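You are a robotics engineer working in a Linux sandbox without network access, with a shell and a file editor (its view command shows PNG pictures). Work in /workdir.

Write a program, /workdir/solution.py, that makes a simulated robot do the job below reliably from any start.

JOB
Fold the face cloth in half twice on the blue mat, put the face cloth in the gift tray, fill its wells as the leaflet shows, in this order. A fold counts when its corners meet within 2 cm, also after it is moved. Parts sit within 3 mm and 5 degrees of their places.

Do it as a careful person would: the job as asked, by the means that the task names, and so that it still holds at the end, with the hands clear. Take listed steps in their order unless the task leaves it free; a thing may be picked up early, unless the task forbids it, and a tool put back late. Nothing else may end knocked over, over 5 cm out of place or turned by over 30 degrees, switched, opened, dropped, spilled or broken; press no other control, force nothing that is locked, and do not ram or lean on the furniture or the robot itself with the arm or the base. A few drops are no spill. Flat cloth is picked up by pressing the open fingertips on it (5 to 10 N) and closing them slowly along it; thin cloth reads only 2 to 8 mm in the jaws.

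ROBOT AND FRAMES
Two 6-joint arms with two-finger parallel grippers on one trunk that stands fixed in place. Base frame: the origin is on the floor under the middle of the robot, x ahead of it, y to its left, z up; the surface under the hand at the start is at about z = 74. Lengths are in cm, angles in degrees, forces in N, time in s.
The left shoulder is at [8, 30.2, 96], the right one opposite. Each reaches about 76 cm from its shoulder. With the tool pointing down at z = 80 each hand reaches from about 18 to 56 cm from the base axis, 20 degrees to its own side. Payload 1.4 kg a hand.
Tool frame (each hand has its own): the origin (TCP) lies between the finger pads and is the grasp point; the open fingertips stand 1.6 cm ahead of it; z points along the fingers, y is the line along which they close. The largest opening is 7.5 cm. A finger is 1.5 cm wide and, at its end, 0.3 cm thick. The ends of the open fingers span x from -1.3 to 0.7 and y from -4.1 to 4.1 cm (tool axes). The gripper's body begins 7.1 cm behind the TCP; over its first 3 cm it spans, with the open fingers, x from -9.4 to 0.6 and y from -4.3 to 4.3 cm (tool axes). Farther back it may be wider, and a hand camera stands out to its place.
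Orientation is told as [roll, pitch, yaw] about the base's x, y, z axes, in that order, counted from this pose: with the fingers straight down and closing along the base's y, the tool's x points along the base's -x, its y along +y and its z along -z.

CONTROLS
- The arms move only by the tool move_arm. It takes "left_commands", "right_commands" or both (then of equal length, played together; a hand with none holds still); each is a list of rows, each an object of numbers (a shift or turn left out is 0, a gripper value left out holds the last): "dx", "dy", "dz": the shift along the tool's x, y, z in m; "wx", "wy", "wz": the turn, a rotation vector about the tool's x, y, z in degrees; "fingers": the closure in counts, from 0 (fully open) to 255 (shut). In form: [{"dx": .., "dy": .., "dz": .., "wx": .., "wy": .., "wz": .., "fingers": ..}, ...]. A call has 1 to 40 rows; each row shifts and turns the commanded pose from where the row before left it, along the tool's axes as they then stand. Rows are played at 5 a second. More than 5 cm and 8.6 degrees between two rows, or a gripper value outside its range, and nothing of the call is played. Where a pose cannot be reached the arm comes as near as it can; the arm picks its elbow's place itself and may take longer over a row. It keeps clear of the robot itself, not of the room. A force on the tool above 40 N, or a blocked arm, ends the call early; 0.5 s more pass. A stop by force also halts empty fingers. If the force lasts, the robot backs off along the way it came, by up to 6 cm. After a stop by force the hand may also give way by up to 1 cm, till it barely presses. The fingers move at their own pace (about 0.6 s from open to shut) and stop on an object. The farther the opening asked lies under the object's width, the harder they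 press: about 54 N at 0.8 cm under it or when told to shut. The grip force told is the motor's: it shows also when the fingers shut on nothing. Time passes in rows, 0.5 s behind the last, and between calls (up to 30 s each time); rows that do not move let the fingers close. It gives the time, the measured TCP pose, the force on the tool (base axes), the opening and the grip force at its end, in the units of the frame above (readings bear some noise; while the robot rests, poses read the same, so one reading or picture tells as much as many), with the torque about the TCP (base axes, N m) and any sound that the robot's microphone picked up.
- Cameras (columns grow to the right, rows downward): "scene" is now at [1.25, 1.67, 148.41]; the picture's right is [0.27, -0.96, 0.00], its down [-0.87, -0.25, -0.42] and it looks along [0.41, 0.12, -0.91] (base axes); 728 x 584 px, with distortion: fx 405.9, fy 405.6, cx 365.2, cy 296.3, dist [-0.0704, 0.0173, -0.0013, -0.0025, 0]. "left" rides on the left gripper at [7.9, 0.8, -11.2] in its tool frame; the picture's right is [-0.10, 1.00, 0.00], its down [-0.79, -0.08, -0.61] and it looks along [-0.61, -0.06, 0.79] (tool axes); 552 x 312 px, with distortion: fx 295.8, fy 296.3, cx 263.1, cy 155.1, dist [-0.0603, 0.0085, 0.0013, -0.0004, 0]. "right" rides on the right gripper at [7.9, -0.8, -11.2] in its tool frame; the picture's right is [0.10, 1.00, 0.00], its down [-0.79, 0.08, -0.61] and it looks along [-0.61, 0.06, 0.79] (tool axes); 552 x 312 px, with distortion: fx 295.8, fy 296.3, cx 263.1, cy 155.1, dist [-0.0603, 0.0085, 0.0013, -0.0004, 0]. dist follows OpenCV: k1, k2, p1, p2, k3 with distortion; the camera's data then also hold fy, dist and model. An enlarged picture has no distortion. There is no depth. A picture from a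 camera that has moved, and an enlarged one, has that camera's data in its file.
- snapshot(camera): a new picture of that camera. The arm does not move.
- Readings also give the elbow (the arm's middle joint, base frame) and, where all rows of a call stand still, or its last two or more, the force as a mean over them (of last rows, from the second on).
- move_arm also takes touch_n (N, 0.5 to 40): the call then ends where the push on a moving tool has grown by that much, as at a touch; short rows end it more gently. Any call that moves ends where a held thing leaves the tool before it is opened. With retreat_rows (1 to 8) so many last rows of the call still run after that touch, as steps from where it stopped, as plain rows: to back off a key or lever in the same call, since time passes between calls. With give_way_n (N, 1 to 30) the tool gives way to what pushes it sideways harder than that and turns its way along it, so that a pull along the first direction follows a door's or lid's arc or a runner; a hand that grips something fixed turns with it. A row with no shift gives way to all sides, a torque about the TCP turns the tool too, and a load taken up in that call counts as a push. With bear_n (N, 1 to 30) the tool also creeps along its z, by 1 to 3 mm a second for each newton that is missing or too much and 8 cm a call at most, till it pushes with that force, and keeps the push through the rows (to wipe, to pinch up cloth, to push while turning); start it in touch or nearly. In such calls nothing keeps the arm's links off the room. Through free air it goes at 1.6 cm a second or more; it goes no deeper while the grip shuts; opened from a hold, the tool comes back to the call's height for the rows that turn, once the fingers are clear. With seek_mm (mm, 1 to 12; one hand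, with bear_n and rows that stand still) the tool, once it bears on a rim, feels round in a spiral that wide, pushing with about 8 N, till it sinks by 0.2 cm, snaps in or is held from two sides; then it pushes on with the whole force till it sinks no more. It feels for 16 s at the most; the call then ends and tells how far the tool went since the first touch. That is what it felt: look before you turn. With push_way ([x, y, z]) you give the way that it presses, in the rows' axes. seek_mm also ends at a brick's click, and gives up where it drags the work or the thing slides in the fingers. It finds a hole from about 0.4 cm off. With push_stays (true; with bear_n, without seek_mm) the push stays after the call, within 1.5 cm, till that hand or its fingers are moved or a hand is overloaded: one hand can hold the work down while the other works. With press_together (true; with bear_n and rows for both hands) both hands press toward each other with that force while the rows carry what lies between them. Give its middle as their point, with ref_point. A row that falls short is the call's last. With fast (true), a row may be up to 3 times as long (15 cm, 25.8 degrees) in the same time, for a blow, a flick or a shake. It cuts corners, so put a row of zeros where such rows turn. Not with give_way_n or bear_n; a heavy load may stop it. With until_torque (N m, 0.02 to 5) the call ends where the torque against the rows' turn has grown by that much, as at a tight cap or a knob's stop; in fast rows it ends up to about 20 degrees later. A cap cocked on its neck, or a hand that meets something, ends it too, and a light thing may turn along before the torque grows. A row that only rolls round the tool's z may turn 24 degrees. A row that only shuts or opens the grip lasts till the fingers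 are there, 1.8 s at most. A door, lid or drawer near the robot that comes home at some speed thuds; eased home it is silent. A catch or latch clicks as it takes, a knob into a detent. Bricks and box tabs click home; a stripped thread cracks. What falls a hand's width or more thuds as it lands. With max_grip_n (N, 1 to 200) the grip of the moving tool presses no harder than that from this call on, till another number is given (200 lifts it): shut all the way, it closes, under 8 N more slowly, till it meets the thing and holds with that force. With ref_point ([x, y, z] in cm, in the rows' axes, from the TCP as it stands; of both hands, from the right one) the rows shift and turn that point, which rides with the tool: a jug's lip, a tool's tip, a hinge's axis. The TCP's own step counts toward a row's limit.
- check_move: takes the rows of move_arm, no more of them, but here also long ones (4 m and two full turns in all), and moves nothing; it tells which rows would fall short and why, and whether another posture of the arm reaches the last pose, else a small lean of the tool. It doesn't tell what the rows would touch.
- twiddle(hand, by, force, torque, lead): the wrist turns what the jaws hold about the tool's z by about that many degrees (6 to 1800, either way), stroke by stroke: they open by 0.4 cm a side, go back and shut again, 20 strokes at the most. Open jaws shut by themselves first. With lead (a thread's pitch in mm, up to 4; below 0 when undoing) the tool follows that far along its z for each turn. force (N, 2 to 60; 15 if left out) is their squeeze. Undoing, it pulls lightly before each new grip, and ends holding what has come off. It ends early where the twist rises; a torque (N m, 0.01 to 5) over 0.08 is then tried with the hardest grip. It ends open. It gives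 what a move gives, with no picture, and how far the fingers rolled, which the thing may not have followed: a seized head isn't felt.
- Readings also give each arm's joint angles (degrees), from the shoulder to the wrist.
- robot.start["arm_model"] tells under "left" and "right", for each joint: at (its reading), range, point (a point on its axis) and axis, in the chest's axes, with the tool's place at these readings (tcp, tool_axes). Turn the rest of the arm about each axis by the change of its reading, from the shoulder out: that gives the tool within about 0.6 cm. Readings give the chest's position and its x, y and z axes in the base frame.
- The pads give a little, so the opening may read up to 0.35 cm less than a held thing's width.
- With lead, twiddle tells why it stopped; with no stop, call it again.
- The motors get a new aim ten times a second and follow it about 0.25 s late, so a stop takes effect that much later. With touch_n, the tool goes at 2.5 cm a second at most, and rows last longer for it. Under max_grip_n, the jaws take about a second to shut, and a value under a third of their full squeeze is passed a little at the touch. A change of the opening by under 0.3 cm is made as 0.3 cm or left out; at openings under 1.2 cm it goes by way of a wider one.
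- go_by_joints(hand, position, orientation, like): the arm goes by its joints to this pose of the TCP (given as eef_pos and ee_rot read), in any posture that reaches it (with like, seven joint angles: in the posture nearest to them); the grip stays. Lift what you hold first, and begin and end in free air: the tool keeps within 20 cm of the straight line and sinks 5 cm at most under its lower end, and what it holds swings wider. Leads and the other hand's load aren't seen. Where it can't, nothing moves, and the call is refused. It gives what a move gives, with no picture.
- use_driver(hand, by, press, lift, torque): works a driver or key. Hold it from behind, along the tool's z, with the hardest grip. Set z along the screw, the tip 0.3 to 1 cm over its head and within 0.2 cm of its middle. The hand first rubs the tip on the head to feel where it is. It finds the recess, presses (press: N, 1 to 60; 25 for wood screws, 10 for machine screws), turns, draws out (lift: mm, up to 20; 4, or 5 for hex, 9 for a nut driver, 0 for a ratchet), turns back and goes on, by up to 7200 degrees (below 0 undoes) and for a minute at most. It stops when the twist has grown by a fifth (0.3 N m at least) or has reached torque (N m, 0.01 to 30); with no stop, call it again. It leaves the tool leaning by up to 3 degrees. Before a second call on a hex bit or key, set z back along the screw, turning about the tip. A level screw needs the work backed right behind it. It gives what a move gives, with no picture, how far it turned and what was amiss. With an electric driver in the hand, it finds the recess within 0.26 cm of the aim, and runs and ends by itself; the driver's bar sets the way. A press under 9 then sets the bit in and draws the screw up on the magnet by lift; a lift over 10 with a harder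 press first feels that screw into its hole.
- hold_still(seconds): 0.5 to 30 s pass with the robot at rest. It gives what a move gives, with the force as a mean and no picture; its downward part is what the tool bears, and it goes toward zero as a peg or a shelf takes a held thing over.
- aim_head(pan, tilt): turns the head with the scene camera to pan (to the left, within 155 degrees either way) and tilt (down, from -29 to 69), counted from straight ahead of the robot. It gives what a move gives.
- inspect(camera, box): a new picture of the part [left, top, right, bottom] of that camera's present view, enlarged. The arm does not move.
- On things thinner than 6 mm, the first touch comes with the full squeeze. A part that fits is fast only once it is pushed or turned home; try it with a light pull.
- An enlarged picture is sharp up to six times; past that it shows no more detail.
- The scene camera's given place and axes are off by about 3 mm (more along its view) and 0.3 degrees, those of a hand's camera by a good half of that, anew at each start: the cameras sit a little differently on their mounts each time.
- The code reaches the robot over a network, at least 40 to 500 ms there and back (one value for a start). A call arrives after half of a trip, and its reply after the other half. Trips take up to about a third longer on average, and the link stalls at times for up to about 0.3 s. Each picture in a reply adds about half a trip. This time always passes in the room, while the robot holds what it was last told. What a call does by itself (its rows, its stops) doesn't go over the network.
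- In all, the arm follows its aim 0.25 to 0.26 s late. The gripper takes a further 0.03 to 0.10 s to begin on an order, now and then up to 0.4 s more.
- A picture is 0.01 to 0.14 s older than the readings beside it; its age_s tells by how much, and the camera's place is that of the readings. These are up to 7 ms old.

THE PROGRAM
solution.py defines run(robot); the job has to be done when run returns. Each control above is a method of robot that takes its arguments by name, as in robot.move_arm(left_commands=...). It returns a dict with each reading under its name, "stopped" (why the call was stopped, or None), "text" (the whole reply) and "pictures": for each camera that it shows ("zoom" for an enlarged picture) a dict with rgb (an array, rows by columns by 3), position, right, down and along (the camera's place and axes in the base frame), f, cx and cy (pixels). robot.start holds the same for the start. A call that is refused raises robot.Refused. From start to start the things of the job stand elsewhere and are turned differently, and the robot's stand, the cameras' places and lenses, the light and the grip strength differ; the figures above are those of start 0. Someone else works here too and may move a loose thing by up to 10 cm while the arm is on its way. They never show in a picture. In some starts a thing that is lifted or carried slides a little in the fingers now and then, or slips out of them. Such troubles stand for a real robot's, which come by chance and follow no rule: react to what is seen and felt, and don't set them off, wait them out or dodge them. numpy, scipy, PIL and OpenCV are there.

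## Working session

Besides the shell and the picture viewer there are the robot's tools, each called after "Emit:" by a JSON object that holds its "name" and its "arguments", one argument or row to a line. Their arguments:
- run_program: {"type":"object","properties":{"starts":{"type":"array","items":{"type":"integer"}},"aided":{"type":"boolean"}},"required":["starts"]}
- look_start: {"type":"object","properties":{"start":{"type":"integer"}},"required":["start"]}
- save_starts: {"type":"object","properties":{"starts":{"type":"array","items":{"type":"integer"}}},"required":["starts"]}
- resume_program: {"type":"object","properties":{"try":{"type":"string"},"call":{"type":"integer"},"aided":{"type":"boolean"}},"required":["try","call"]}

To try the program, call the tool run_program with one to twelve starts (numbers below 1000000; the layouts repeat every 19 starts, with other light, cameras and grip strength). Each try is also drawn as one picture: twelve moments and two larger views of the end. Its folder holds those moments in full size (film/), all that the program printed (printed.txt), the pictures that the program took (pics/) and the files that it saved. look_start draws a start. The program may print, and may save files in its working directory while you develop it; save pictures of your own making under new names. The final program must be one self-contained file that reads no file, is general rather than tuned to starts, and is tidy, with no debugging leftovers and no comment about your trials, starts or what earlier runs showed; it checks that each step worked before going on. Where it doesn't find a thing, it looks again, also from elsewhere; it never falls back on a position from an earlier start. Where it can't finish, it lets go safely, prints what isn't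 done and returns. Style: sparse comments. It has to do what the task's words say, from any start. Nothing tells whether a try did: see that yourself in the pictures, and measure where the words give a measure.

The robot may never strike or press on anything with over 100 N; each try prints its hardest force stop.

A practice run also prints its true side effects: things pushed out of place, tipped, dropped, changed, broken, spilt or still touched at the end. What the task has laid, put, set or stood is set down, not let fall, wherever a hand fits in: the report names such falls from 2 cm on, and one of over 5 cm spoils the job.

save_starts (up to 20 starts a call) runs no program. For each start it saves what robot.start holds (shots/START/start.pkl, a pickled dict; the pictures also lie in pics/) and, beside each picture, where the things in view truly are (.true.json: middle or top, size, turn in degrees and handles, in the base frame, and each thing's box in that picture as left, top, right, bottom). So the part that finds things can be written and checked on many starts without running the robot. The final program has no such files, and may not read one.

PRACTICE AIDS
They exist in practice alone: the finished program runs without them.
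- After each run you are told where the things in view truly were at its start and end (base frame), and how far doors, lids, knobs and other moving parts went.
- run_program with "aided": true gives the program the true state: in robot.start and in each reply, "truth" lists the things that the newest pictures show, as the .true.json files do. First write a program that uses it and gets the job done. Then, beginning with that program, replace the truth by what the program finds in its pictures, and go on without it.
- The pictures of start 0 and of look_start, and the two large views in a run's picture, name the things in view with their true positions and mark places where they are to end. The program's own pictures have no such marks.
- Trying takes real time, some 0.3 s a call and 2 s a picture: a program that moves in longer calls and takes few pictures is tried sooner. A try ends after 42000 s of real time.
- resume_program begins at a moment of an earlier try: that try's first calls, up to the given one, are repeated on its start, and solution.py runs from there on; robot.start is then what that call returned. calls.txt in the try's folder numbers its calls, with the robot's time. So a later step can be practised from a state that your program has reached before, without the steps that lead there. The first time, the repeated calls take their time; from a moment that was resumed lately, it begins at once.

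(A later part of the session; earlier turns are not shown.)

```bash
cd /workdir && cat src/j_cloth.py
```

```text
class Hold:
    """A hand at a point of the cloth's edge, or at many. A stage is: run in from that point, height, tip, opening."""

    def __init__(self, hand, flip, lean, edge, inward, floor=MAT_Z):
        self.hand, self.flip, self.lean = hand, flip, lean
        self.edge, self.inward = at(edge, floor), inward

    def moved(self, edge, inward, floor=MAT_Z):
        return Hold(self.hand, self.flip, self.lean, edge, inward, floor)

    def pose(self, stage):
        R = tipped(self.inward + 90 * self.flip, self.lean, self.inward, stage[2])
        p = self.edge + way(self.inward) * stage[0] + UP * stage[1] - R @ FINGERTIP
        return p, np.broadcast_to(R, p.shape + (3,))

    def path(self, stages):
        return [self.pose(stage) for stage in stages]

    def ease(self, room, stages):
        ease = np.full(self.edge.shape[:-1] or 1, 1.8)
        for stage in stages:
            p, R = self.pose(stage)
            left = ease > 0
            if left.any():
                ease[left] = np.minimum(ease[left], room.ease(self.hand, p.reshape(-1, 3)[left], R.reshape(-1, 3, 3)[left], stage[3]))
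        return ease


class Pinch:
    """The inner finger stands on the cloth at this depth, and the outer one slides in from beside the edge."""

    def __init__(self, depth, tip, press=0, least=0.0, held=0.0):
        self.depth, self.tip, self.press, self.least, self.held = depth, tip, press, least, held
        self.height = 0.5 + held / 2
        self.opening = min((depth + 0.9) / way(tip)[0], 7.5)
        self.stages = [self.stage(self.opening), self.stage(0.4, 4)]

    def stage(self, opening, lift=0):
        half = way(self.tip) * opening / 2
        return self.depth - half[0], 0.1 + half[1] + lift, self.tip, opening


class Folder:
    """Spreads the cloth, folds it twice and puts it in the tray."""
    CORNER, END, STACK, UNPINCH = Pinch(3.2, 0, 7, 0.15), Pinch(4.0, 4, 9, 0.58), Pinch(6.6, 10, 9, 0.5, 1.3), Pinch(6.6, 0)
    INSET, END_FROM_EDGE, END_SHIFT, STACK_FROM_END = 2.0, 4.3, 0.7, 4.2
    STRIPE, FOLDED_LENGTH = 10.7, 14.95
    # The second fold draws the outer layer in. For that, the first leaves the top layer askew, its two corners ahead by these.
    LEEWAY = np.array([-0.4, 1.0])
    HANG = [(2, 17, 25, 0.4)] + [(-4, 28.4, 25, 0.4)] * 4
    LAY = [(-3, 25.9, 25, 0.4), (3.5, 21.9, 25, 0.4), (15.5, 9.9, 25, 0.4)]
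    BACK = [(12, 10, 25, 0.4), (7, 6, 25, 0.4), (2.8, 2.6, 25, 0.4)]
    DROP = [(2.4, 1.7, 25, 3.0), (-0.3, 5.2, 17, 3.0), (-1.3, 9.1, 0, 3.0)]
    END_UP = [(7, 4.3, 0, 0.8)]
    END_DOWN = [(-13.8, 8.5, -10, 0.8), (-7.4, 6.5, -25, 0.8), (-4.2, 4, -25, 0.8), (-4.6, 4, -25, 0.8)]
    END_DROP = [(-4.2, 3, -25, 4.3), (-2.8, 3.5, 0, 4.3), (0.3, 4.1, 20, 4.3), (3.3, 4.6, 20, 4.3), (3.6, 8.5, 10, 4.3)]
    STACK_UP = [(8.5, 4.5, 25, 1.2), (11.3, 9, 25, 1.2), (12, 15.2, 25, 1.2)]
    STACK_DOWN = [(14, 14.7, 25, 1.2), (14, 9.2, 25, 1.2), (11, 6.5, 25, 1.2), (8.6, 4.5, 25, 1.2)]
    STACK_DROP = [(6.8, 2.6, 12, 1.2), UNPINCH.stage(1.2, 1.8), UNPINCH.stage(7.2, 1.1), UNPINCH.stage(7.2, 7)]

    def __init__(self, worker):
        self.worker, self.room = worker, worker.room
        self.ahead, self.side, self.seen, self.laid = 0.0, 1, None, None
        self.done, self.tried = 0, []
        self.ways = list(product(worker.hands, (1, -1), (0, 15, 30, -15)))

    def mask(self, view, area, in_tray=False):
        w = self.worker
        hidden = cover(view, [w.board.box()] + [w.tray.box()] * (not in_tray) + [f.solid() for f in w.found.values()], 2)
        shown = cover(view, [at(area, MAT_Z)]) & cover(view, [at(w.mat_area, MAT_Z)]) & ~(hidden | w.robot_in(view))
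        return cloth_mask(view, w.mat, shown, in_tray)

    def outline(self, round_about=None, levels=(CLOTH_TOP,), in_tray=False):
        """The cloth's outline, from an enlarged picture of that area or of where it is found."""
        w = self.worker
        if round_about is None:
            view = w.snap()
            self.seen = self.mask(view, rectangle(((w.back - w.mat_front) / 2, 55), ((w.back + w.mat_front) / 2, 15)))
            round_about = outline_of(view, self.seen)
            if not len(round_about):
                raise Mishap('the cloth is not to be seen')
        low, high = round_about[:, :2].min(0) - 3, round_about[:, :2].max(0) + 3
        low[0] = max(low[0], w.mat_front + 0.3)
        area = rectangle((high - low) / 2, (high + low) / 2)
        view = w.zoom(w.view, at(area, MAT_Z + 1))
        return outline_of(view, self.mask(view, area, in_tray), levels)

    def quad(self, layers, length):
        """The corners of the folded cloth, if it lies square with about that length."""
        quad = quad_of(self.outline(levels=CLOTH_TOP + np.array([0, 0.8 * (layers - 1)])), self.ahead)
        if quad is None or abs(dist(quad, np.roll(quad, -1, 0)) - [CLOTH_SIDE / 2, length] * 2).max() > 2.6:
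            raise Mishap('the folded cloth does not lie square')
        self.ahead = heading(quad[2] - quad[1]) - 90
        return quad

    def unmoved(self):
        """Whether what shows of the cloth's rim is where it was seen."""
        w, view = self.worker, self.worker.snap()
        cloth, mat = cloth_and_mat(view, w.mat)
        clear = w.robot_in(view) == 0
        inside = clear & ndi.binary_erosion(self.seen, iterations=3)
        return (mat > np.maximum(cloth, 0.4))[inside].sum() < 30 + 0.03 * inside.sum()

    def edge_seen(self, view, ends, out, height, span):
        """How far out from these two points the cloth's edge is in a hand's picture, or None."""
        beside = cover(view, [np.vstack([ends + out * run for run in (span - 2.3, span + 1)])])
        shares = cloth_and_mat(view, mat_colour(view, beside) if beside.sum() > 100 else self.worker.mat)
        return edge_offsets(view, *shares, ends[:, :2], out, MAT_Z + height, span)

    def sighted(self, hold, height):
        """The hold, moved onto the cloth's edge as the hand's own camera sees it."""
        out = -way(hold.inward)
        offsets = self.edge_seen(self.worker.snap(hold.hand), hold.edge + np.cross(UP, out) * [[-1.8], [1.8]], out, height, 1.8)
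        return hold if offsets is None else hold.moved(hold.edge + out * offsets.mean(), hold.inward)

    def slide(self, hold, stages, openings, shift=0.0, **options):
        """Moves the hand in step with its fingers, which are quicker by a row."""
        poses = hold.path(stages[1:] + stages[-1:] * 2)
        self.worker.move({hold.hand: [(p + shift, R, opening) for (p, R), opening in zip(poses, np.r_[openings, openings[-1]])]}, **options)

    def pinch(self, hold, pinch):
        w, hand = self.worker, hold.hand
        above, R = hold.pose(pinch.stage(pinch.opening))
        w.go(hand, above + UP * 1.3)
        w.settle([hand])
        push = dict(bear_n=pinch.press, push_way=(R.T @ -UP).tolist())
        w.stay(hand, 7, may_stop=True, **dict(push, bear_n=3.0))
        w.stay(hand, 7, may_stop=True, **push)
        miss, openings = hand.p - above, np.linspace(pinch.opening, 0, 9)
        self.slide(hold, [pinch.stage(a) for a in openings.clip(pinch.held)], openings, miss, may_stop=True, max_grip_n=200, **push)
        if hand.opening > pinch.held + 1.4 or hand.grip < 5:
            w.jaws([hand], 0)
        caught = hand.opening
        w.go(hand, hand.p + UP * 1.5)
        if caught < pinch.least or hand.opening < 0.15:
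            raise Mishap('the %s fingers did not catch the cloth' % hand.name)

    def grasp(self, holds, pinch):
        w = self.worker
        for hold in holds:
            w.jaws([hold.hand], pinch.opening)
            w.travel(hold.hand, *hold.pose(pinch.stage(pinch.opening, 4)))
        if not self.unmoved():
            raise Mishap('the cloth was moved')
        if w.tray_moved():
            raise Mishap('the tray was moved')
        for hold in holds:
            self.pinch(self.sighted(hold, pinch.height), pinch)

    def carry(self, holds, stages, step=1.5):
        self.worker.move({hold.hand: hold.path(stages) for hold in holds}, step=step)
        if any(hold.hand.opening < 0.15 for hold in holds):
            raise Mishap('the cloth slipped from the fingers')

    def hanging(self, hands):
        """A solid round the cloth that hangs from these hands."""
        spread = 5 if len(hands) > 1 else 8
        below = [hand.p + grid((-spread, spread), (-spread, spread), (0, MAT_Z - hand.p[2])) for hand in hands]
        return [np.vstack(below)]

    def let_go(self, holds, stages):
        w, hands = self.worker, [hold.hand for hold in holds]
        self.carry(holds, stages[:1])
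        w.jaws(hands, stages[0][3])
        self.carry(holds, stages[1:], 2)
        w.park(*hands)

    def corner_hold(self, hand, flip, lean, corner, yaw, side):
        """A hand on the edge that leaves the corner with that heading; side is 1 at the edge's left end."""
        return Hold(hand, flip, lean, corner + way(yaw)[..., :2] * self.INSET, yaw - 90 * side)

    def corner_holds(self, ends):
        """For the right and the left hand, the ways to hold its end of an edge."""
        return [[self.corner_hold(hand, hand.side, lean, *end, hand.side) for lean in leans]
                for hand, end, leans in zip(self.worker.hands[::-1], ends, ((20, 30, 10, 38), (10, 20, 0, 30)))]

    def apart(self, *holds):
        """The gap between the two hands as they pinch."""
        one, other = (Room.BALLS[:, :3] @ R.T + p for p, R in (hold.pose(self.CORNER.stage(0.4)) for hold in holds))
        return (dist(one[:, None], other) - Room.BALLS[:, 3:] - Room.BALLS[:, 3]).min()

    def plan_corners(self, pairs):
        """Holds for both hands on one of these pairs of corners, or None."""
        for right, left in pairs:
            ways = self.corner_holds([(right.p, right.ahead), (left.p, left.behind)])
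            ways = [[(hold.ease(self.room, self.CORNER.stages)[0], i, hold) for i, hold in enumerate(some)] for some in ways]
            fit, holds = max(((min(one, other, self.apart(a, b) - 1.5, 1.0) - (i + j) / 50, [a, b])
                              for (one, i, a), (other, j, b) in product(*ways)), key=lambda option: option[0])
            if fit > 0.45:
                return holds

    def gaps(self, rims):
        return np.minimum(self.room.gap(rims, far=5.0), rims[..., 0].min(-1) - self.worker.mat_front + 1)

    def drags(self, outline, held, other, side):
        """Ways to drag one corner till its edge is taut: how well both hands then get at that edge, the hold, and where it ends."""
        goals = held.p + grid(np.arange(-20, 21, 2), np.arange(-20, 21, 2))
        goals = goals[dist(goals, other.p) > (25 if other.flaw < 2.2 else 32)]
        if held.flaw > 3.5 or not len(goals):
            return
        trails = goals + unit(other.p - goals) * np.minimum(dist(goals, other.p), 26.5)[:, None]
        rim, yaws = outline[::8], heading(trails - goals)
        share = (dist(rim, other.p) / (dist(rim, other.p) + dist(rim, held.p)))[:, None]
        swept = rim + share * (goals - held.p)[:, None] + (1 - share) * (trails - other.p)[:, None]
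        value = np.minimum(self.gaps(at(swept, MAT_Z)), 3.5) / 2 - dist(goals, held.p) / 15 - held.flaw / 5
        ways = self.corner_holds([(goals, yaws), (trails, yaws + 180)][::-side])
        value += np.min([np.max([hold.ease(self.room, self.CORNER.stages) for hold in some], 0) for some in ways], 0).clip(-3, 1.3)
        some, yaw = np.argsort(-value)[:25], held.behind if side > 0 else held.ahead
        for how in self.ways:
            hold, there = self.corner_hold(*how, held.p, yaw, side), self.corner_hold(*how, goals[some], yaws[some], side)
            ease = np.minimum(hold.ease(self.room, self.CORNER.stages), there.ease(self.room, self.DROP)).clip(max=1.0)
            total = value[some] + ease + 5 * (ease > 0.3) - abs(hold.lean) / 100 - abs(wrap(yaws[some] - yaw)) / 150
            best = total.argmax()
            if ease[best] > 0:
                yield total[best], hold, hold.moved(there.edge[best], there.inward[best])

    def plan_drag(self, outline, pairs):
        """Where no two corners show on one edge, a corner's edge is drawn out of the heap."""
        edges = [(pair[k], pair[1 - k], 2 * k - 1) for pair in pairs[:1] for k in (0, 1)]
        edges = edges or [(corner, Corner(outline, round((corner.run - side * CLOTH_SIDE) / 0.2)), side)
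                          for corner in corners_of(outline)[:3] for side in (1, -1)]
        drags = [drag for edge in edges for drag in self.drags(outline, *edge)]
        if not drags:
            raise Mishap('no corner of the cloth is in reach')
        return max(drags, key=lambda drag: drag[0])[1:]

    def free_corners(self):
        """Holds on two corners of one edge; the cloth is dragged by one corner until there are such."""
        for _ in range(4):
            outline = self.outline()
            pairs = corner_pairs(outline)
            holds = self.plan_corners(pairs)
            if holds:
                return holds
            hold, there = self.plan_drag(outline, pairs)
            self.grasp([hold], self.CORNER)
            self.carry([there], self.BACK[-1:])
            self.let_go([there], self.DROP)
        raise Mishap('two corners of the cloth could not be got at')

    def edge_hold(self, hand, lean, origin, ahead):
        """A hand at its end of the edge that has its middle at origin."""
        return Hold(hand, -hand.side, lean, origin + way(ahead + 90)[..., :2] * hand.side * (CLOTH_SIDE / 2 - self.INSET), ahead)

    def tray_holds(self, hold, middle):
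        """The four ways to lay the cloth in the tray; middle is from the held edge to its middle, along and across."""
        tray = self.worker.tray
        inward = tray.pose[2] + 90 * np.arange(4)
        return hold.moved(tray.world(Tray.COMPARTMENT) - turn(UP, inward) @ at(middle, 0), inward, MAT_Z + Tray.FLOOR)

    def plan_spread(self, holds):
        """Where to lay the cloth out so that all later steps are in reach: its near edge's middle, heading, leans, and the end to fold over."""
        w, room = self.worker, self.room
        x = grid(np.arange(max(27, w.mat_front + 4.5), 39, 1.5), np.arange(-2, 38, 0.75), np.arange(-18, 19, 6))
        rim = along(rectangle((8.5, CLOTH_SIDE / 2), (8.5, 0)), 1.5)[0]
        gaps = self.gaps(at(x[:, None, :2], MAT_Z) + at(rim, 0) @ turn(UP, x[:, 2]).swapaxes(1, 2))
        x, gaps = (a[gaps > min(1.5, gaps.max() - 0.5)] for a in (x, gaps))
        leans, stages = (10, 20, 30), [self.HANG[-1], self.LAY[-1]] + self.DROP
        first = np.array([[self.edge_hold(hold.hand, lean, x[:, :2], x[:, 2]).ease(room, stages) - abs(lean - hold.lean) / 40
                           for lean in leans] for hold in holds])
        keep = np.argsort(-first.max(1).min(0) - np.minimum(gaps, 3.5) / 2)[:300]
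        x, gaps, first, scores = x[keep], gaps[keep], first[..., keep], []
        for side in (1, -1):
            def end(side, run):
                return x[:, :2] + (way(x[:, 2]) * run + way(x[:, 2] + 90) * side * CLOTH_SIDE / 2)[:, :2], x[:, 2] - 90 * side
            second = [self.second_ease(Hold(*how, *end(side, 4.5)), end(-side, 4.5)[0]) for how in self.ways]
            near = x[:, :2] - way(x[:, 2] + 90)[:, :2] * side * (CLOTH_SIDE / 2 - self.STACK_FROM_END)
            third = [self.stack_ease(Hold(*how, near, x[:, 2]), (7.5, side * (7 - self.STACK_FROM_END))).max(0) for how in self.ways]
            ease = np.array([*first.max(1), np.max(second, 0), np.max(third, 0)])
            scores.append(ease.min(0) + 0.1 * ease.sum(0) + np.minimum(gaps, 3.5) / 2 - abs(x[:, 2]) / 60 - x[:, 0] / 60 + 0.15 * side)
        other, best = np.unravel_index(np.argmax(scores), np.shape(scores))
        return x[best, :2], x[best, 2], [leans[e[:, best].argmax()] for e in first], 1 - 2 * other

    def fold_once(self):
        """Hangs the cloth by two corners, lays over half of it down, and brings those corners back onto the other two."""
        w, holds = self.worker, self.free_corners()
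        origin, ahead, leans, self.side = self.plan_spread(holds)
        hands = [hold.hand for hold in holds]

        def edge():
            return [self.edge_hold(hand, lean, origin, ahead) for hand, lean in zip(hands, leans)]
        self.grasp(holds, self.CORNER)
        self.carry(holds, [self.CORNER.stage(0.4, 6.5)], 2.5)
        w.settle(hands, 0.3, 1)
        self.carry(edge(), self.HANG, 2.5)
        if w.tray_moved(self.hanging(hands)):
            origin, ahead, leans, self.side = self.plan_spread(holds)
            self.carry(edge(), self.HANG[1:], 2.5)
        for again in range(3):
            if again:
                self.carry(edge(), self.LAY[1::-1] + self.HANG[1:], 2.5)
            self.carry(edge(), self.LAY)
            corners = self.laid_corners(origin, ahead)
            if corners is not None:
                break
        else:
            raise Mishap('the cloth did not lie out flat')
        self.laid, self.ahead, leeway = corners, heading(corners[1] - corners[0]) - 90, self.LEEWAY[::-self.side]
        origin, ahead = self.advanced(corners.mean(0), self.ahead, leeway)
        for enough in (0.4, 0.55, np.inf):
            self.carry(edge(), self.BACK)
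            w.settle(hands, 0.2, 2)
            leads = self.corner_leads(corners)
            if leads is None or abs(leads - leeway).max() < enough:
                break
            self.carry(edge(), self.BACK[1::-1])
            origin, ahead = self.advanced(origin, ahead, 0.8 * (leeway - leads).clip(-2, 2))
        self.let_go(edge(), self.DROP)

    def laid_corners(self, origin, ahead):
        """The right and the left corner that lie on the mat; None unless a straight edge runs between them."""
        outline = self.outline(origin + rectangle((5, 15), (2, 0)) @ turn(UP, ahead)[:2, :2].T)
        found = [corner for corner in corners_of(outline) if corner.flaw < 3]
        ends = [origin + way(ahead + 90 * side)[:2] * CLOTH_SIDE / 2 for side in (-1, 1)]
        corners = np.array([min((corner.p for corner in found), key=lambda p: dist(p, end), default=origin) for end in ends])
        if dist(corners, ends).max() < 6 and abs(dist(*corners) - CLOTH_SIDE) < 1.3:
            run, off = ((outline - corners.mean(0)) @ turn(UP, heading(corners[1] - corners[0]))[:2, :2]).T
            if np.ptp(off[(abs(run) < 12.5) & (off > -4)]) < 0.85:
                return corners

    def advanced(self, origin, ahead, shifts):
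        """An edge's middle and heading after its right and left corner have gone ahead by these; the turned crease takes it aside."""
        skew = shifts[1] - shifts[0]
        return origin + (way(ahead) * shifts.mean() + way(ahead + 90) * 0.6 * skew)[:2], ahead - np.degrees(skew / CLOTH_SIDE)

    def corner_leads(self, corners):
        """How far the two held corners would come to lie ahead of these, told by the stripe on the top layer."""
        w, out = self.worker, way(self.ahead)
        view = w.zoom(w.view, [at(corners, MAT_Z) + out * run for run in (-3, 17)])
        shares = colour_shares(view, w.mat)
        return edge_offsets(view, shares['cream'] + shares['white'], shares['purple'], corners + out[:2] * self.STRIPE, out, MAT_Z + 2)

    def second_ease(self, hold, goal):
        return np.minimum(hold.ease(self.room, self.END.stages),
                          hold.moved(goal, hold.inward).ease(self.room, self.END_DOWN[:2] + self.END_DROP)) - abs(hold.lean) / 60

    def choose(self, edge, inward, score):
        """The best hold at this point of an edge; one that has failed before counts for less."""
        how = max(self.ways, key=lambda how: score(Hold(*how, edge, inward)) - 0.3 * self.tried.count(how))
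        self.tried.append(how)
        return Hold(*how, edge, inward)

    def shortfall(self, hold, corner):
        """How far the held end would come to lie short of the other, told by the length from that to the crease."""
        w, out = self.worker, way(hold.inward)
        view, ends = w.snap(hold.hand), at(corner, MAT_Z) + way(self.ahead) * [[0.5], [11]]
        end = self.edge_seen(view, ends, out, 1.2, 2.0)
        crease = self.edge_seen(view, ends - out * self.FOLDED_LENGTH, -out, 1.6, 3.0)
        return 0.0 if crease is None else 1.6 * (crease[0] + (-0.2 if end is None else end[0]))

    def fold_twice(self):
        """Brings one end over onto the other, and lays it anew if the crease lies wrong."""
        w, quad = self.worker, self.quad(2, CLOTH_SIDE)
        near, out = quad[[0, 3]], way(self.ahead)[:2]
        if dist(near, self.laid).max() < 2.5:
            near = near + np.outer((self.laid - near) @ out, out)
        ends = near + unit(quad[[1, 2]] - quad[[0, 3]]) * self.END_FROM_EDGE
        start, goal = ends[::-self.side] + [0 * out, out * self.END_SHIFT]
        hold = self.choose(start, self.ahead - 90 * self.side, lambda hold: min(self.second_ease(hold, goal)[0], 1.2 - abs(hold.lean) / 60)
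                           + 0.1 * hold.flip * self.side)
        self.grasp([hold], self.END)
        self.carry([hold], self.END_UP)
        over = hold.moved(goal, hold.inward)
        for enough in (0.35, 0.5, np.inf):
            self.carry([over], self.END_DOWN)
            w.settle([hold.hand], 0.15, 2)
            short = self.shortfall(over, near[::self.side][0])
            if abs(short) < enough:
                break
            self.carry([over], self.END_DOWN[1::-1])
            over = over.moved(over.edge + way(over.inward) * np.clip(short, -2, 2), over.inward)
        self.let_go([over], self.END_DROP)

    def stack_ease(self, hold, middle):
        there = self.tray_holds(hold, middle).ease(self.room, self.STACK_DOWN[:2] + self.STACK_DROP)
        return np.minimum(hold.ease(self.room, self.STACK.stages + self.STACK_UP[-1:]), there[:, None]) - abs(hold.lean) / 60

    def near_edge(self, quad):
        """Where the folded cloth is held, the heading in from there, and the way from there to its middle."""
        open_end, spine = quad[[0, 3][::self.side]]
        edge, inward = open_end + unit(spine - open_end) * self.STACK_FROM_END, heading(quad[0] - quad[3]) + 90
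        return edge, inward, turn(UP, -inward)[:2, :2] @ (quad.mean(0) - edge) + [0.4, 0]

    def unpinch(self, hold):
        """Lets go while the inner finger pins the layers, so that they do not slide."""
        w, openings = self.worker, np.linspace(1.2, 7.2, 7)
        self.carry([hold], self.STACK_DROP[:2])
        w.settle([hold.hand], 0.2, 1)
        self.carry([hold], [self.UNPINCH.stage(1.2, 1.1)])
        self.slide(hold, [self.UNPINCH.stage(a, 1.1) for a in openings], openings)
        self.carry([hold], self.STACK_DROP[-1:])
        w.park(hold.hand)

    def to_tray(self):
        """Lifts the folded cloth by its near edge and drags it down into the tray."""
        w, (edge, inward, middle) = self.worker, self.near_edge(self.quad(4, CLOTH_SIDE / 2))

        def scores(hold):
            turns = wrap(self.tray_holds(hold, middle).inward - inward)
            return np.minimum(self.stack_ease(hold, middle)[:, 0], 1.2 - abs(hold.lean) / 60) - abs(turns) / 600
        hold = self.choose(edge, inward, lambda hold: scores(hold).max())
        hand = hold.hand
        self.grasp([hold], self.STACK)
        self.carry([hold], self.STACK_UP)
        w.settle([hand], 0.3, 1)
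        for _ in range(4):
            there, best = self.tray_holds(hold, middle), scores(hold).argmax()
            over = hold.moved(there.edge[best], there.inward[best], there.edge[best, 2])
            above = over.pose(self.STACK_DOWN[0])
            w.move({hand: list(zip(*hand.kin.arc(hand.aim, above, 4))) + [above] * 3}, step=2.5)
            if not w.tray_moved(self.hanging([hand])):
                self.carry([over], self.STACK_DOWN[1:])
                if not w.tray_moved(self.hanging([hand])):
                    break
                self.carry([over], self.STACK_UP)
        self.unpinch(over)
        self.ahead = over.inward
        self.check_in_tray()

    def check_in_tray(self):
        w = self.worker
        w.find_tray()
        area = w.tray.world(at(rectangle((9.5, 9.5), Tray.COMPARTMENT[:2]), 0))
        outline = self.outline(area, CLOTH_TOP + Tray.FLOOR + np.array([0, 2.4]), True)
        if len(outline) < 150 or outside_by(area[:, :2], outline).max() > 1.5:
            raise Mishap('the cloth does not lie in the tray')
        w.cloth_packed = True

    def back_off(self):
        """Lays down what the hands hold of the cloth, and takes them away."""
        w = self.worker
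        for hand in w.hands:
            hand.resync()
        holding = [hand for hand in w.hands if hand.width == 0 and hand.opening > 0.15]
        if holding:
            drops = [max(0, hand.p[2] - MAT_Z - 7) for hand in holding]
            w.move({hand: [(hand.p + drop * (way(self.ahead) / 2 - UP), hand.R)] for hand, drop in zip(holding, drops)}, 1.5, may_stop=True)
        away = [hand for hand in w.hands if not w.parked(hand)]
        if away:
            w.jaws(away, 4.0, may_stop=True)
            w.move({hand: [(at(hand.p, max(hand.p[2], MAT_Z + 12)), hand.R)] for hand in away}, 2, may_stop=True)
        for hand in away:
            w.park(hand)

    def step(self):
        self.worker.survey()
        (self.fold_once, self.fold_twice, self.to_tray)[self.done]()
        self.done, self.tried = self.done + 1, []

    def fold_and_pack(self):
        persist(self.step, self.back_off, lambda: self.done == 3, 10)
```

```bash
cd /workdir && cat src/c_motion.py src/h_room.py; cat exp/full.py exp/log.py exp/glog.py tools/full.sh tools/dry.py
```

```text
class Mishap(Exception):
    """A step did not work."""


def persist(step, back_off, done, most):
    """Repeats a step until the work is done, and backs off after each mishap."""
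    mishap = None
    for _ in range(most):
        try:
            if mishap:
                print('Trying again, as %s.' % mishap)
                back_off()
            mishap = None
            step()
        except Mishap as raised:
            mishap = raised
        if done():
            return
    raise mishap or Mishap('the tries ran out')


class Hand:
    """One arm. Its joints read with constant errors, which are learnt from its camera's pictures of the tray."""
    # Joint offsets, turn and shift of the arm's base, turn and shift of the camera's mount.
    FAULT_SPREAD = np.array([0.6, 0.6, 0.7, 2.5, 2.5, 3.0] + [0.3] * 3 + [0.5] * 3 + [0.2] * 6)
    PLAY = np.array([0.25] * 3 + [0.1] * 3)

    def __init__(self, name, start):
        self.name, self.side = name, 1 if name == 'left' else -1
        self.kin = Kinematics(start['arm_model'][name], np.array(start['chest position'], float))
        self.fault, self.looks, self.load = np.zeros(18), [], None
        self.read(start)
        self.resync()
        self.width = self.opening

    def forget(self):
        self.fault, self.looks = np.zeros(18), []
        self.p, self.R = self.reading
        self.resync()

    def read(self, reply):
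        self.reading = np.array(reply[self.name + '_eef_pos'], float), from_rpy(reply[self.name + '_ee_rot'])
        self.opening, self.grip = float(reply[self.name + '_opening']), float(reply[self.name + '_gripper_force'])
        self.p, self.R = self.true(*self.reading, self.fault)

    def resync(self):
        self.order, self.aim = self.reading, (self.p, self.R)

    def true(self, p, R, fault):
        """Where the tool truly is when it is read at this pose."""
        _, points, axes = self.kin.chain(p, R)
        spins = [axis * offset for axis, offset in zip(axes, fault)]
        for point, spin in zip(points[::-1] + [at((40, 0), MAT_Z)], spins[::-1] + [fault[6:9]]):
            Q = from_rotvec(spin)
            p, R = point + apply(Q, p - point), Q @ R
        return p + fault[9:12], R

    def told(self, p, R, rounds=4):
        """The pose to ask for, to get the tool truly to this one."""
        q, Q = p, R
        for _ in range(rounds):
            a, A = self.true(q, Q, self.fault)
            q, Q = q + p - a, R @ A.swapaxes(-1, -2) @ Q
        return q, Q

    def margin(self, p, R):
        return self.kin.margin(*self.told(p, R, 1))

    def camera(self, mount, reading, fault):
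        p, R = self.true(*reading, fault)
        return p + R @ (mount[0] + fault[15:]), R @ from_rotvec(fault[12:15]) @ mount[1]

    def learn(self, view, covariance):
        """Takes in a picture whose camera has been put in its true place."""
        def misses(fault):
            found = [fault / self.FAULT_SPREAD]
            for view, weight in self.looks:
                p, R = self.camera(view.mount, view.reading, fault)
                found.append(weight @ np.r_[to_rotvec(R @ view.R.T), p - view.pos])
            return np.concatenate(found)
        self.looks.append((view, np.linalg.cholesky(np.linalg.inv(covariance + np.diag(self.PLAY ** 2))).T))
        self.fault = least_squares(misses, self.fault, loss='soft_l1', f_scale=2, diff_step=1e-4, max_nfev=8).x
        self.p, self.R = self.true(*self.reading, self.fault)
        self.aim = self.true(*self.order, self.fault)

    def rows_to(self, order, count, width):
        (start, axes), rows = self.order, []
        whole = to_rotvec(axes.T @ order[1])
        for share in np.arange(1, count + 1) / count:
            p, R = self.order
            q, Q = self.kin.within_reach(start + (order[0] - start) * share, axes @ from_rotvec(whole * share))
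            shift, spin = R.T @ (q - p), to_rotvec(R.T @ Q)
            shift, spin = (v * min(1, most / (np.linalg.norm(v) + 1e-9)) for v, most in ((shift, 4.95), (spin, 8.5)))
            rows.append(dict(zip(('dx', 'dy', 'dz', 'wx', 'wy', 'wz'), np.r_[(shift / 100).round(5), spin.round(2)].tolist())))
            if width != self.width:
                rows[-1]['fingers'] = counts(self.width + (width - self.width) * share)
            self.order = p + R @ shift, R @ from_rotvec(spin)
        self.width = width
        return rows


def counts(width):
    return int(round(255 * (1 - np.clip(width, 0, 7.5) / 7.5)))


class Body:
    """The robot's calls, in true poses."""

    def __init__(self, robot):
        self.robot = robot
        self.hands = self.left, self.right = Hand('left', robot.start), Hand('right', robot.start)

    def note(self, reply):
        for hand in self.hands:
            if hand.name + '_eef_pos' in reply:
                hand.read(reply)
        return reply

    def play(self, rows, may_stop=False, **options):
        for first in range(0, max(map(len, rows.values())), 40):
            commands = {hand.name + '_commands': some[first:first + 40] for hand, some in rows.items()}
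            try:
                reply = self.note(self.robot.move_arm(**commands, **options))
            except self.robot.Refused as refusal:
                reply = {'stopped': 'a move was refused: %s' % refusal}
            stop = reply['stopped'] or next((key for key in reply if 'out of reach' in key), None)
            if stop or 'bear_n' in options:
                for hand in rows:
                    hand.resync()
            if stop and not may_stop:
                raise Mishap(stop)
            if stop:
                return stop

    def move(self, paths, step=4.3, spin=7.5, **options):
        """Straight lines through {hand: [(place, axes), ...]}, the hands in step; a third entry is the opening."""
        rows = {hand: [] for hand in paths}
        for goals in zip(*paths.values()):
            orders = [hand.told(np.asarray(goal[0], float), goal[1]) for hand, goal in zip(paths, goals)]
            count = max(max(dist(p, hand.order[0]) / step, np.linalg.norm(to_rotvec(hand.order[1].T @ R)) / spin)
                        for hand, (p, R) in zip(paths, orders))
            for hand, goal, order in zip(paths, goals, orders):
                rows[hand] += hand.rows_to(order, max(1, int(np.ceil(count))), goal[2] if len(goal) > 2 else hand.width)
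                hand.aim = np.asarray(goal[0], float), goal[1]
        return self.play(rows, **options)

    def go(self, hand, p, R=None, **options):
        return self.move({hand: [(p, hand.aim[1] if R is None else R)]}, **options)

    def stay(self, hand, count, **options):
        return self.play({hand: [{'dx': 0.0}] * count}, **options)

    def hold_still(self, seconds):
        self.note(self.robot.hold_still(seconds=seconds))

    def jaws(self, hands, width, **options):
        for hand in hands:
            hand.width = width
        return self.play({hand: [{'fingers': counts(width)}] for hand in hands}, **options)

    def settle(self, hands, within=0.12, rounds=3):
        """Makes up for what the soft joints leave the tools short of their aims."""
        aims = {hand: [hand.aim] for hand in hands}
        for _ in range(rounds):
            if all(dist(hand.p, hand.aim[0]) < within for hand in hands):
                break
            for hand in hands:
                hand.resync()
            self.move(aims)

    def snap(self, hand=None):
        camera = hand.name if hand else 'scene'
        view = View(self.note(self.robot.snapshot(camera=camera))['pictures'][camera])
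        if hand:
            p, R = view.reading = hand.reading
            view.mount = R.T @ (view.pos - p), R.T @ view.R
            view.pos, view.R = hand.camera(view.mount, view.reading, hand.fault)
        return view

    def zoom(self, view, points, pad=6):
        px = view.project(np.reshape(points, (-1, 3)))
        lo = np.clip(px.min(0) - pad, 0, [view.w - 20, view.h - 20])
        hi = np.clip(px.max(0) + pad, lo + 19, [view.w - 1, view.h - 1])
        box = [int(lo[0]), int(lo[1]), int(hi[0]), int(hi[1])]
        return View(self.note(self.robot.inspect(camera='scene', box=box))['pictures']['zoom'])


FINGERTIP = np.array([-0.1, 0.0, 1.6])
STAND = at(rectangle((20, 42), (-3.5, 0)), 89.5)
CAMERA = np.array([7.9, 0.0, -11.2])
# Along a finger: z, the least and the greatest x, and the thickness.
FINGER = np.array([[-7.2, -9.0, 0.7, 2.6], [-4.3, -7.0, 0.7, 2.6], [-1.2, -2.6, 0.5, 0.8], [1.65, -0.6, 0.35, 0.35]])


def finger_solids(opening):
    """The two fingers and the gripper's body in tool axes, each as the corners of a convex solid."""
    finger = np.vstack([grid((low, high), (opening / 2, opening / 2 + thick), [z]) for z, low, high, thick in FINGER])
    return [finger, finger * [1, -1, 1], grid((-9.4, 0.8), (-4.4, 4.4), (-6.3, -8.0))]


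def finger_points(opening):
    levels = np.array([1.65, 0.8, 0, -1.2, -2.3, -3.3, -4.3, -5.7, -7.2])
    slices = zip(levels, *(np.interp(levels, FINGER[:, 0], FINGER[:, k]) for k in (1, 2, 3)))
    finger = np.vstack([grid(np.linspace(low, high, 2 + int((high - low) / 1.6)), (opening / 2, opening / 2 + thick), [z])
                        for z, low, high, thick in slices])
    return np.vstack([finger, finger * [1, -1, 1]])


def hand_balls():
    """The rest of the hand as rows of x, y, z and radius."""
    body = grid(np.linspace(-8.2, -0.6, 5), np.linspace(-3.1, 3.1, 4), [-8.3], [1.6])
    return np.vstack([body, [[-4.4, 0, -12.5, 5.0], [-4.4, 0, -16.6, 4.5], [4.0, 0, -12.5, 2.0], [8.0, 0, -11.8, 2.4]]])


def outline_round(points):
    flat = np.asarray(points, np.float32)[:, :2].copy()
    return cv2.approxPolyDP(cv2.convexHull(flat), 0.08, True)[:, 0].astype(float)


class Room:
    """What stands on and round the table, as upright prisms."""
    BALLS = hand_balls()

    def __init__(self):
        self.prisms = {}
        self.put('stand', [STAND])

    def put(self, name, solids):
        self.prisms[name] = [(outline_round(solid), solid[:, 2].max()) for solid in solids]

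    def gap(self, points, radii=0.0, but=(), far=4.0):
        """How far, up to far, each set of points or balls is from the nearest thing."""
        gaps, radii = np.full(points.shape[:-1], far), np.broadcast_to(radii, points.shape[:-1])
        for name, prisms in self.prisms.items():
            for outline, top in prisms if name not in but else ():
                reach = (radii + far)[..., None]
                near = ((points < at(outline.max(0), top) + reach) & (points > at(outline.min(0), 0) - reach)).all(-1)
                apart = np.maximum(outside_by(outline, points[near]), points[near][:, 2] - top) - radii[near]
                gaps[near] = np.minimum(gaps[near], apart)
        return gaps.min(-1)

    def clearance(self, hand, p, R, opening, but=(), load=None):
        """The gap between the arm, with the tool at each of these poses, and the things."""
        def placed(points):
            return points @ R.swapaxes(-1, -2) + p[..., None, :]
        _, _, elbow, knuckle, _, _ = hand.kin.chain(p, R)[1]
        arm = np.stack([knuckle, 0.75 * knuckle + 0.25 * elbow, 0.5 * (knuckle + elbow)], -2)
        balls = np.concatenate([placed(self.BALLS[:, :3]), arm], -2)
        radii = np.r_[self.BALLS[:, 3], 5.0, 4.5, 4.5]
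        fingers = finger_points(opening)
        gaps = [self.gap(balls, radii, but) - 0.4, self.gap(placed(fingers), 0.0, but),
                (balls[..., 2] - radii).min(-1) - MAT_Z - 0.4, placed(fingers[fingers[:, 2] < -3])[..., 2].min(-1) - MAT_Z]
        return np.min(gaps + ([] if load is None else [self.gap(placed(load), 0.0, but), placed(load)[..., 2].min(-1) - MAT_Z]), 0)

    def ease(self, hand, p, R, opening, but=(), load=None):
        """The lesser of that gap and the room left in the joints, at six degrees to the cm."""
        ease = np.atleast_1d(hand.margin(p, R) / 6)
        p, R, fit = p.reshape(-1, 3), R.reshape(-1, 3, 3), ease.reshape(-1)
        reached = np.nonzero(fit > 0)[0]
        for some in np.array_split(reached, 1 + len(reached) // 500) if len(reached) else ():
            fit[some] = np.minimum(fit[some], self.clearance(hand, p[some], R[some], opening, but, load))
        return fit.reshape(ease.shape)

traced(Folder, 'pinch', 'plan_drag', 'laid_corners', 'quad', 'corner_leads', 'unmoved', 'plan_spread', 'back_off')
traced(Worker, 'tray_moved')
traced(Packer, 'try_well', 'back_off')
_fw = fit_wooden


def fit_wooden(view, thing, reaches, hidden=None):
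    out = _fw(view, thing, reaches, hidden)
    if reaches[0] == 10:
        log('    wood', type(thing).__name__, thing.pose, '%.2f' % out)
    return out


def dump(w, f):
    pickle.dump({'%.1f' % STATE['time']: ([h.fault.tolist() for h in w.hands], f.ahead, f.side)}, open('state.pkl', 'ab'))


def after(cls, name, then):
    def wrapper(self, *a, _f=getattr(cls, name), **k):
        STATE['good'] = a[0].name if name == 'pack' else STATE.get('good')
        out = _f(self, *a, **k)
        then(self, *a)
        return out
    setattr(cls, name, wrapper)


def cloth_step(name):
    def then(f):
        f.worker.snap()
        dump(f.worker, f)
        if 'face cloth' in STATE['truth']:
            log('==', name, cloth(), f.side, rel(f.ahead))
    after(Folder, name, then)


for _n in ('fold_once', 'fold_twice', 'to_tray'):
    cloth_step(_n)
after(Packer, 'pack', lambda k, g: log('==', g.name, true_good(g.name)))
after(Worker, 'get_ready', lambda w: (log('== ready', *[(len(h.looks), h.fault[:6]) for h in w.hands], *['%s %.2f' % (n, f.score) for n, f in w.found.items()]), STATE.update(cloth=1)))
_sighted = Folder.sighted


def sighted(self, hold, height):
    out = _sighted(self, hold, height)
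    log('    sighted', hold.hand.name, 'none' if out is hold else '%.2f' % ((out.edge - hold.edge) @ -way(hold.inward)), hold.edge, '%.0f' % hold.inward, 'lean', hold.lean)
    return out


Folder.sighted = sighted
_bear = Packer.bear


def bear(self, hand, force, rows, **k):
    g = hand.load.good
    if force == 5 and NAMES[g.name] in STATE['truth']:
        t, tr = STATE['truth'][NAMES[g.name]], STATE['truth']['gift tray']
        off = np.array(t['centre']) - tr['centre'] - turn(UP, tr['yaw'] + 90) @ at(TRUE_WELL[g.name], 0)
        log('    AIM', g.name, hand.name, 'lean', hand.load.lean, 'w', hand.load.width, (10 * off @ turn(UP, heading(-hand.R[:, 0]))).round()[:2])
    return _bear(self, hand, force, rows, **k)


Packer.bear = bear
_run = run


def run(robot):
    log('layout', layout(robot))
    try:
        _run(robot)
    except Exception as e:
        log(traceback.format_exc())
        print(repr(e))
    robot.aim_head(pan=0, tilt=58)
    t = STATE['truth'].get('gift tray')
    if t:
        w = Body(robot)
        w.zoom(w.snap(), np.array(t['centre']) + grid((-17, 17), (-17, 17), [0]))
        log('== end', *[n + ' ' + true_good(n).split('WELL')[-1] for n in NAMES], _cloth(), rel(0))


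import pickle, time, traceback
np.set_printoptions(precision=1, suppress=True, linewidth=200)
TRAYS = {0: [43.5, -9.1], 1: [34.8, -13.6], 2: [33.3, 1.6], 3: [38.1, -16.0], 4: [35.0, -18.1], 5: [38.8, -7.8], 6: [37.2, -21.2], 7: [36.2, -16.1], 8: [38.7, -21.5], 9: [35.4, -2.5], 10: [47.1, -3.0], 11: [32.5, -17.3], 12: [42.7, 0.9], 13: [35.2, -19.8], 14: [35.6, -18.7], 15: [36.8, -6.4], 16: [33.3, -14.8], 17: [33.2, -5.3], 18: [35.6, -12.1]}
ARM_MODEL = {'left': {'at': [-7.2, 15.17, 0.0, 92.04, 72.65, 90.25, -7.48], 'range': [[-148.0, 173.0], [-88.0, 118.0], [0.0, 0.0], [2.0, 175.0], [-88.0, 88.0], [2.0, 178.0], [-118.0, 118.0]], 'point': [[6.0, 30.0, -4.09], [7.98, 30.25, 0.0], [7.98, 30.25, 0.0], [14.84, 31.11, 25.48], [39.82, 34.27, 23.96], [43.76, 34.77, 16.57], [39.85, 34.29, 13.03]], 'axis': [[0.0, 0.0, -1.0], [-0.1253, 0.9921, 0.0], [0.0, 0.0, 0.0], [-0.1253, 0.9921, 0.0], [-0.1253, 0.9921, 0.0], [0.9921, 0.1253, 0.0025], [-0.0019, -0.0046, 1.0]], 'slides': [False, False, False, False, False, False, False], 'tcp': [35.47, 34.37, -0.08], 'tool_axes': [[-1.0, 0.0049, -0.0019], [0.0049, 1.0, 0.0046], [0.0019, 0.0046, -1.0]]}, 'right': {'at': [49.86, 28.6, 0.0, 73.27, 77.72, 89.64, 49.62], 'range': [[-148.0, 173.0], [-88.0, 118.0], [0.0, 0.0], [2.0, 175.0], [-88.0, 88.0], [2.0, 178.0], [-118.0, 118.0]], 'point': [[6.0, -30.0, -4.09], [7.29, -28.47, 0.0], [7.29, -28.47, 0.0], [15.43, -18.81, 23.18], [31.68, 0.46, 24.01], [34.27, 3.52, 16.64], [31.72, 0.54, 13.08]], 'axis': [[0.0, 0.0, 1.0], [-0.7645, 0.6446, 0.0], [0.0, 0.0, 0.0], [-0.7645, 0.6446, 0.0], [-0.7645, 0.6446, 0.0], [-0.6446, -0.7645, -0.0072], [-0.0001, 0.0096, -1.0]], 'slides': [False, False, False, False, False, False, False], 'tcp': [27.32, 0.64, -0.01], 'tool_axes': [[-1.0, -0.0042, 0.0001], [-0.0042, 0.9999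, 0.0096], [-0.0001, 0.0096, -1.0]]}}
T0, STATE, LOG = time.time(), {'time': 0, 'truth': {}}, []


def log(*a):
    with open('log.txt', 'a') as f:
        print('%4.0f/%4.0f' % (STATE['time'], time.time() - T0), *a, file=f)


def remember(reply):
    STATE['time'], STATE['reply'] = reply.get('time', STATE['time']), reply
    for t in reply.get('truth', []):
        if 'centre' in t:
            STATE['truth'][t['name']] = dict(t, time=STATE['time'])


def cloth():
    t = STATE['truth'].get('face cloth')
    return '' if not t else str(t['own_corners']).replace(', ', ',') + ' o%.2f t%.1f' % (t['lies_open'], t['top_z']) + ' (old)' * (t['time'] < STATE['time'] - 1)


def mismatch():
    t = STATE['truth'].get('face cloth')
    if not t:
        return ''
    c = np.array(t['own_corners'])[:, :2]
    return ' '.join('%d%d:%.1f' % (i, j, dist(c[i], c[j])) for i, j in ((0, 3), (1, 2), (0, 1), (2, 3), (0, 2), (1, 3)) if dist(c[i], c[j]) < 12)


_note, _play = Body.note, Body.play


def note(self, reply):
    remember(reply)
    return _note(self, reply)


def play(self, rows, may_stop=False, **options):
    try:
        return _play(self, rows, may_stop, **options)
    finally:
        r = STATE['reply']
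        log('  ', '%dr' % max(map(len, rows.values())), *(k for k in options if k != 'push_way'), r['stopped'] or '',
            *('%s%s e%s Fz%.0f o%.2f' % (h.name[0], h.p, (10 * (h.p - h.aim[0])).round().astype(int), r[h.name + '_force'][2], h.opening) for h in rows),
            cloth() if STATE.get('cloth') else '')
        if r['stopped'] or any('out of reach' in k for k in r):
            log('TEXT', r['text'].replace('\n', ' | ')[:900])


Body.note, Body.play = note, play


def traced(cls, *names):
    for name in names:
        def wrapper(self, *a, _f=getattr(cls, name), _n=name, **k):
            log('>', _n)
            out = _f(self, *a, **k)
            if out is not None:
                log('<', _n, str(out).replace('\n', '')[:200])
            return out
        setattr(cls, name, wrapper)


def layout(robot):
    remember(robot.start)
    robot.start.setdefault('arm_model', ARM_MODEL)
    t = STATE['truth'].get('gift tray')
    return min(TRAYS, key=lambda n: dist(TRAYS[n], t['centre'][:2])) if t else -1


def rel(ahead):
    c = np.array(STATE['truth']['face cloth']['own_corners'])[:, :2]
    M = np.array([way(ahead), way(ahead + 90)])[:, :2]
    pairs = [(i, j) for i in range(4) for j in range(i) if dist(c[i], c[j]) < 12]
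    return ' '.join('%d-%d(%.1f %.1f)' % (i, j, *(M @ (c[i] - c[j]))) for i, j in pairs if i + j != 2 and i + j != 4) + ' max %.1f' % max([dist(c[i], c[j]) for i, j in pairs] or [99])

NAMES = dict(tin='balm tin', fizzer='bath fizzer', bottle='bath oil bottle', brush='nail brush', soap='lilac soap')
TRUE_WELL = {k: v.mean(0) for k, v in Tray.WELLS.items()}


def true_good(name):
    t, tr = STATE['truth'].get(NAMES[name]), STATE['truth'].get('gift tray')
    if not t:
        return ''
    c = np.array(t['centre'], float)
    loc = (c - tr['centre']) @ turn(UP, tr['yaw'] + 90)
    off = loc[:2] - TRUE_WELL[name]
    return '%s t%s y%s' % (c, t['tilt'], t['yaw']) + (' WELL%s' % (10 * off).round().astype(int)) * int(abs(off).max() < 3) + ' (old)' * (t['time'] < STATE['time'] - 1)


def note_good(self, what, hand, view, seen, before):
    if what == 'seat':
        seat = seated(seen.good, self.worker.tray)
        log('    seat', seen.good.name, 'in %.2f free %.2f d%s t%.0f' % (seen.score, before.score, (10 * (before.p - seat.p)).round().astype(int), tilt_of(before.R)), true_good(seen.good.name))
        hand = self.worker.left
    else:
        log('   ', what, 'd%s r%s s%.2f' % ((10 * (seen.p - before.p) @ (hand.R if what == 'feel' else np.eye(3))).round().astype(int),
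            (to_rotvec(seen.R @ before.R.T) @ hand.R).round().astype(int), seen.score), true_good(seen.good.name))
    im, g = view.rgb.copy(), seen.good
    eye = (view.pos - seen.p) @ seen.R
    a, b = (((eye - g.points) * n).sum(-1) > 0 for n in (g.one, g.other))
    for q in view.project(g.points[np.where(g.smooth, a ^ b, a | b)] @ seen.R.T + seen.p):
        cv2.circle(im, tuple(np.round(q * 8).astype(int)), 8, (255, 0, 0), -1, cv2.LINE_AA, 3)
    STATE['n'] = STATE.get('n', 0) + 1
    if what != 'well':
        cv2.imwrite('g%03d_%s_%s.png' % (STATE['n'], what, g.name), im[..., ::-1])
        pickle.dump(dict(view=view.__dict__, p=hand.p, R=hand.R, o=hand.opening, mat=self.worker.mat, name=g.name, before=(before.p, before.R),
                         seen=(seen.p, seen.R), truth=STATE['truth'], tray=self.worker.tray.pose), open('g%03d_%s.pkl' % (STATE['n'], what), 'wb'))


Packer.note = note_good
_plan = Planner.plan


def plan(self, found):
    STATE['good'] = found.good.name
    out = _plan(self, found)
    log('PLAN', found.good.name, found.p, 'tilt %.0f s%.2f' % (tilt_of(found.R), found.score), true_good(found.good.name), '->', out[0].name, 'yaw %.0f lean %d w%.1f fit %.1f' % (out[1].yaw, out[1].lean, out[1].width, self.best[1]), out[2])
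    return out


Planner.plan = plan
_print = print


def print(*a, **k):
    if not k:
        log('PRINT', *a)
    _print(*a, **k)

_cloth = cloth
cloth = lambda: true_good(STATE['good']) if STATE.get('good') else _cloth()
_pc = place_camera


def place_camera(*a):
    out = _pc(*a)
    log('    tray', out and 'x%s sd%s' % (out[0], (10 * np.sqrt(np.diag(out[1]))).round(1)))
    return out
#!/bin/bash
# whole program + logging -> solution.py
cd /workdir; cat src/*.py exp/log.py exp/glog.py exp/full.py "$@" > solution.py; python3 -m py_compile solution.py && wc -l solution.py; python3 -m pyflakes solution.py 2>/dev/null | head
"""dry run of solution.py's experiment functions on the fake robot: dry.py 'code using w, f'"""
import sys,os; sys.path.insert(0,'/workdir/tools')
exec(open('/workdir/tools/fake.py').read())
w=worker(int(sys.argv[2]) if len(sys.argv)>2 else 0)
os.makedirs('/tmp/dry',exist_ok=True); os.chdir('/tmp/dry'); open('log.txt','w')
_mv=Robot.move_arm
def mv(s,**k):
    o=_mv(s,**k); o.update(left_force=[0,0,0],right_force=[0,0,0],text='',time=0); return o
Robot.move_arm=mv
load('z_run'); src=open('/workdir/solution.py').read()
exec(src[src.index('import pickle, time, traceback'):])
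remember(dict(truth=w.d['truth'])); f=Folder(w)
exec(sys.argv[1]); _print(open('log.txt').read()[-1500:])
```

```bash
cd /workdir && sed -n 1,60p src/d_wood.py; cat tools/t59.py; python3 tools/t59.py 2>&1 | tail -80
```

```text
MAT_Z = 74.0
WOOD, LIGHT = np.eye(2)


def rectangle(half, centre=(0, 0)):
    return np.array([[-1, -1], [1, -1], [1, 1], [-1, 1]]) * np.array(half, float) + centre


def circle(radius, centre=(0, 0), n=24):
    a = np.linspace(0, 2 * np.pi, n, endpoint=False)
    return np.c_[np.cos(a), np.sin(a)] * radius + centre


def along(polygon, gap=0.6):
    """Points on an anticlockwise polygon's sides, with the outward normals."""
    points, normals = [], []
    for a, b in zip(polygon, np.roll(polygon, -1, 0)):
        n = max(1, int(dist(a, b) / gap))
        points.append(a + (b - a) * ((np.arange(n) + 0.5) / n)[:, None])
        normals.append(np.tile(unit([b[1] - a[1], a[0] - b[0]]), (n, 1)))
    return np.vstack(points), np.vstack(normals)


def outside_by(polygon, points):
    """How far points lie outside an anticlockwise convex polygon; below zero within."""
    sides = np.roll(polygon, -1, 0) - polygon
    sides = sides / np.maximum(np.linalg.norm(sides, axis=1), 1e-9)[:, None]
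    d = np.asarray(points, float)[..., None, :2] - polygon
    return (d[..., 0] * sides[:, 1] - d[..., 1] * sides[:, 0]).max(-1)


def sample(image, px):
    px = np.asarray(px, np.float32)
    flat = px.reshape(-1, px.shape[-2], 2)
    out = cv2.remap(image, flat[..., 0], flat[..., 1], cv2.INTER_LINEAR, borderMode=cv2.BORDER_REPLICATE)
    return out.reshape(px.shape[:-1] + image.shape[2:])


class Wooden:
    """A wooden thing on the mat, known by the edges where its wood ends."""

    def __init__(self, pose):
        self.pose = np.array(pose, float)

    def world(self, points, pose=None):
        x, y, yaw = self.pose if pose is None else pose
        return np.asarray(points, float) @ turn(UP, yaw).T + [x, y, MAT_Z]

    def local(self, points):
        return (np.asarray(points, float) - [*self.pose[:2], MAT_Z]) @ turn(UP, self.pose[2])

    def box(self):
        return np.vstack([self.world(np.c_[self.OUTLINE, np.full(4, z)]) for z in (0, self.HEIGHT)])

    def edges(self, eye):
        """The edges seen from eye, in own axes: points, the way in which the tone falls, and which tone that is."""
        p, n = along(self.OUTLINE, self.GAP)
        return at(p, self.HEIGHT), at(n, 0), np.tile(WOOD, (len(p), 1))
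"""depth test of each insertion try against the truth"""
import sys,re,numpy as np
SEAT=dict(tin=75.9,fizzer=76.1,bottle=78.3,brush=76.2,soap=76.8)
V=lambda s:np.array([float(x) for x in s.split()])
rows=[]
for r in sys.argv[1:]:
    L=open(r+'/log.txt').read().split('\n')
    for k,l in enumerate(L):
        if 'AIM' not in l: continue
        m=re.search(r'AIM (\w+) (\w+) lean (\S+) w \S+ \[(.*)\]',l);b=[x for x in L[:k] if re.search(r'\dr +[lr]\[',x)][-1];a=L[k+1]
        g=lambda x:re.search(r' [lr]\[([-\d. ]+)\] e\[([-\d ]+)\] Fz(\S+) o\S+ \[([-\d. ]+)\]',x)
        B,A=g(b),g(a)
        if not A or not B: continue
        dz=V(A[1])[2]-(V(B[1])[2]-V(B[2])[2]/10-1.78);up=V(A[4])[2]-SEAT[m[1]]
        rows.append((up>.5,m[1],int(m[3]),dz,up,A[3],m[4],r[5:]))
for name in SEAT:
    print(name,'IN ',' '.join('%.1f/%d'%(x[3],x[2]) for x in sorted(rows,key=lambda x:x[3]) if x[1]==name and not x[0]))
    print(name,'OUT',' '.join('%.1f/%d(%.1f [%s])'%(x[3],x[2],x[4],x[6]) for x in sorted(rows,key=lambda x:x[3]) if x[1]==name and x[0]))
tin IN  
tin OUT 
fizzer IN  
fizzer OUT 
bottle IN  
bottle OUT 
brush IN  
brush OUT 
soap IN  
soap OUT 
```

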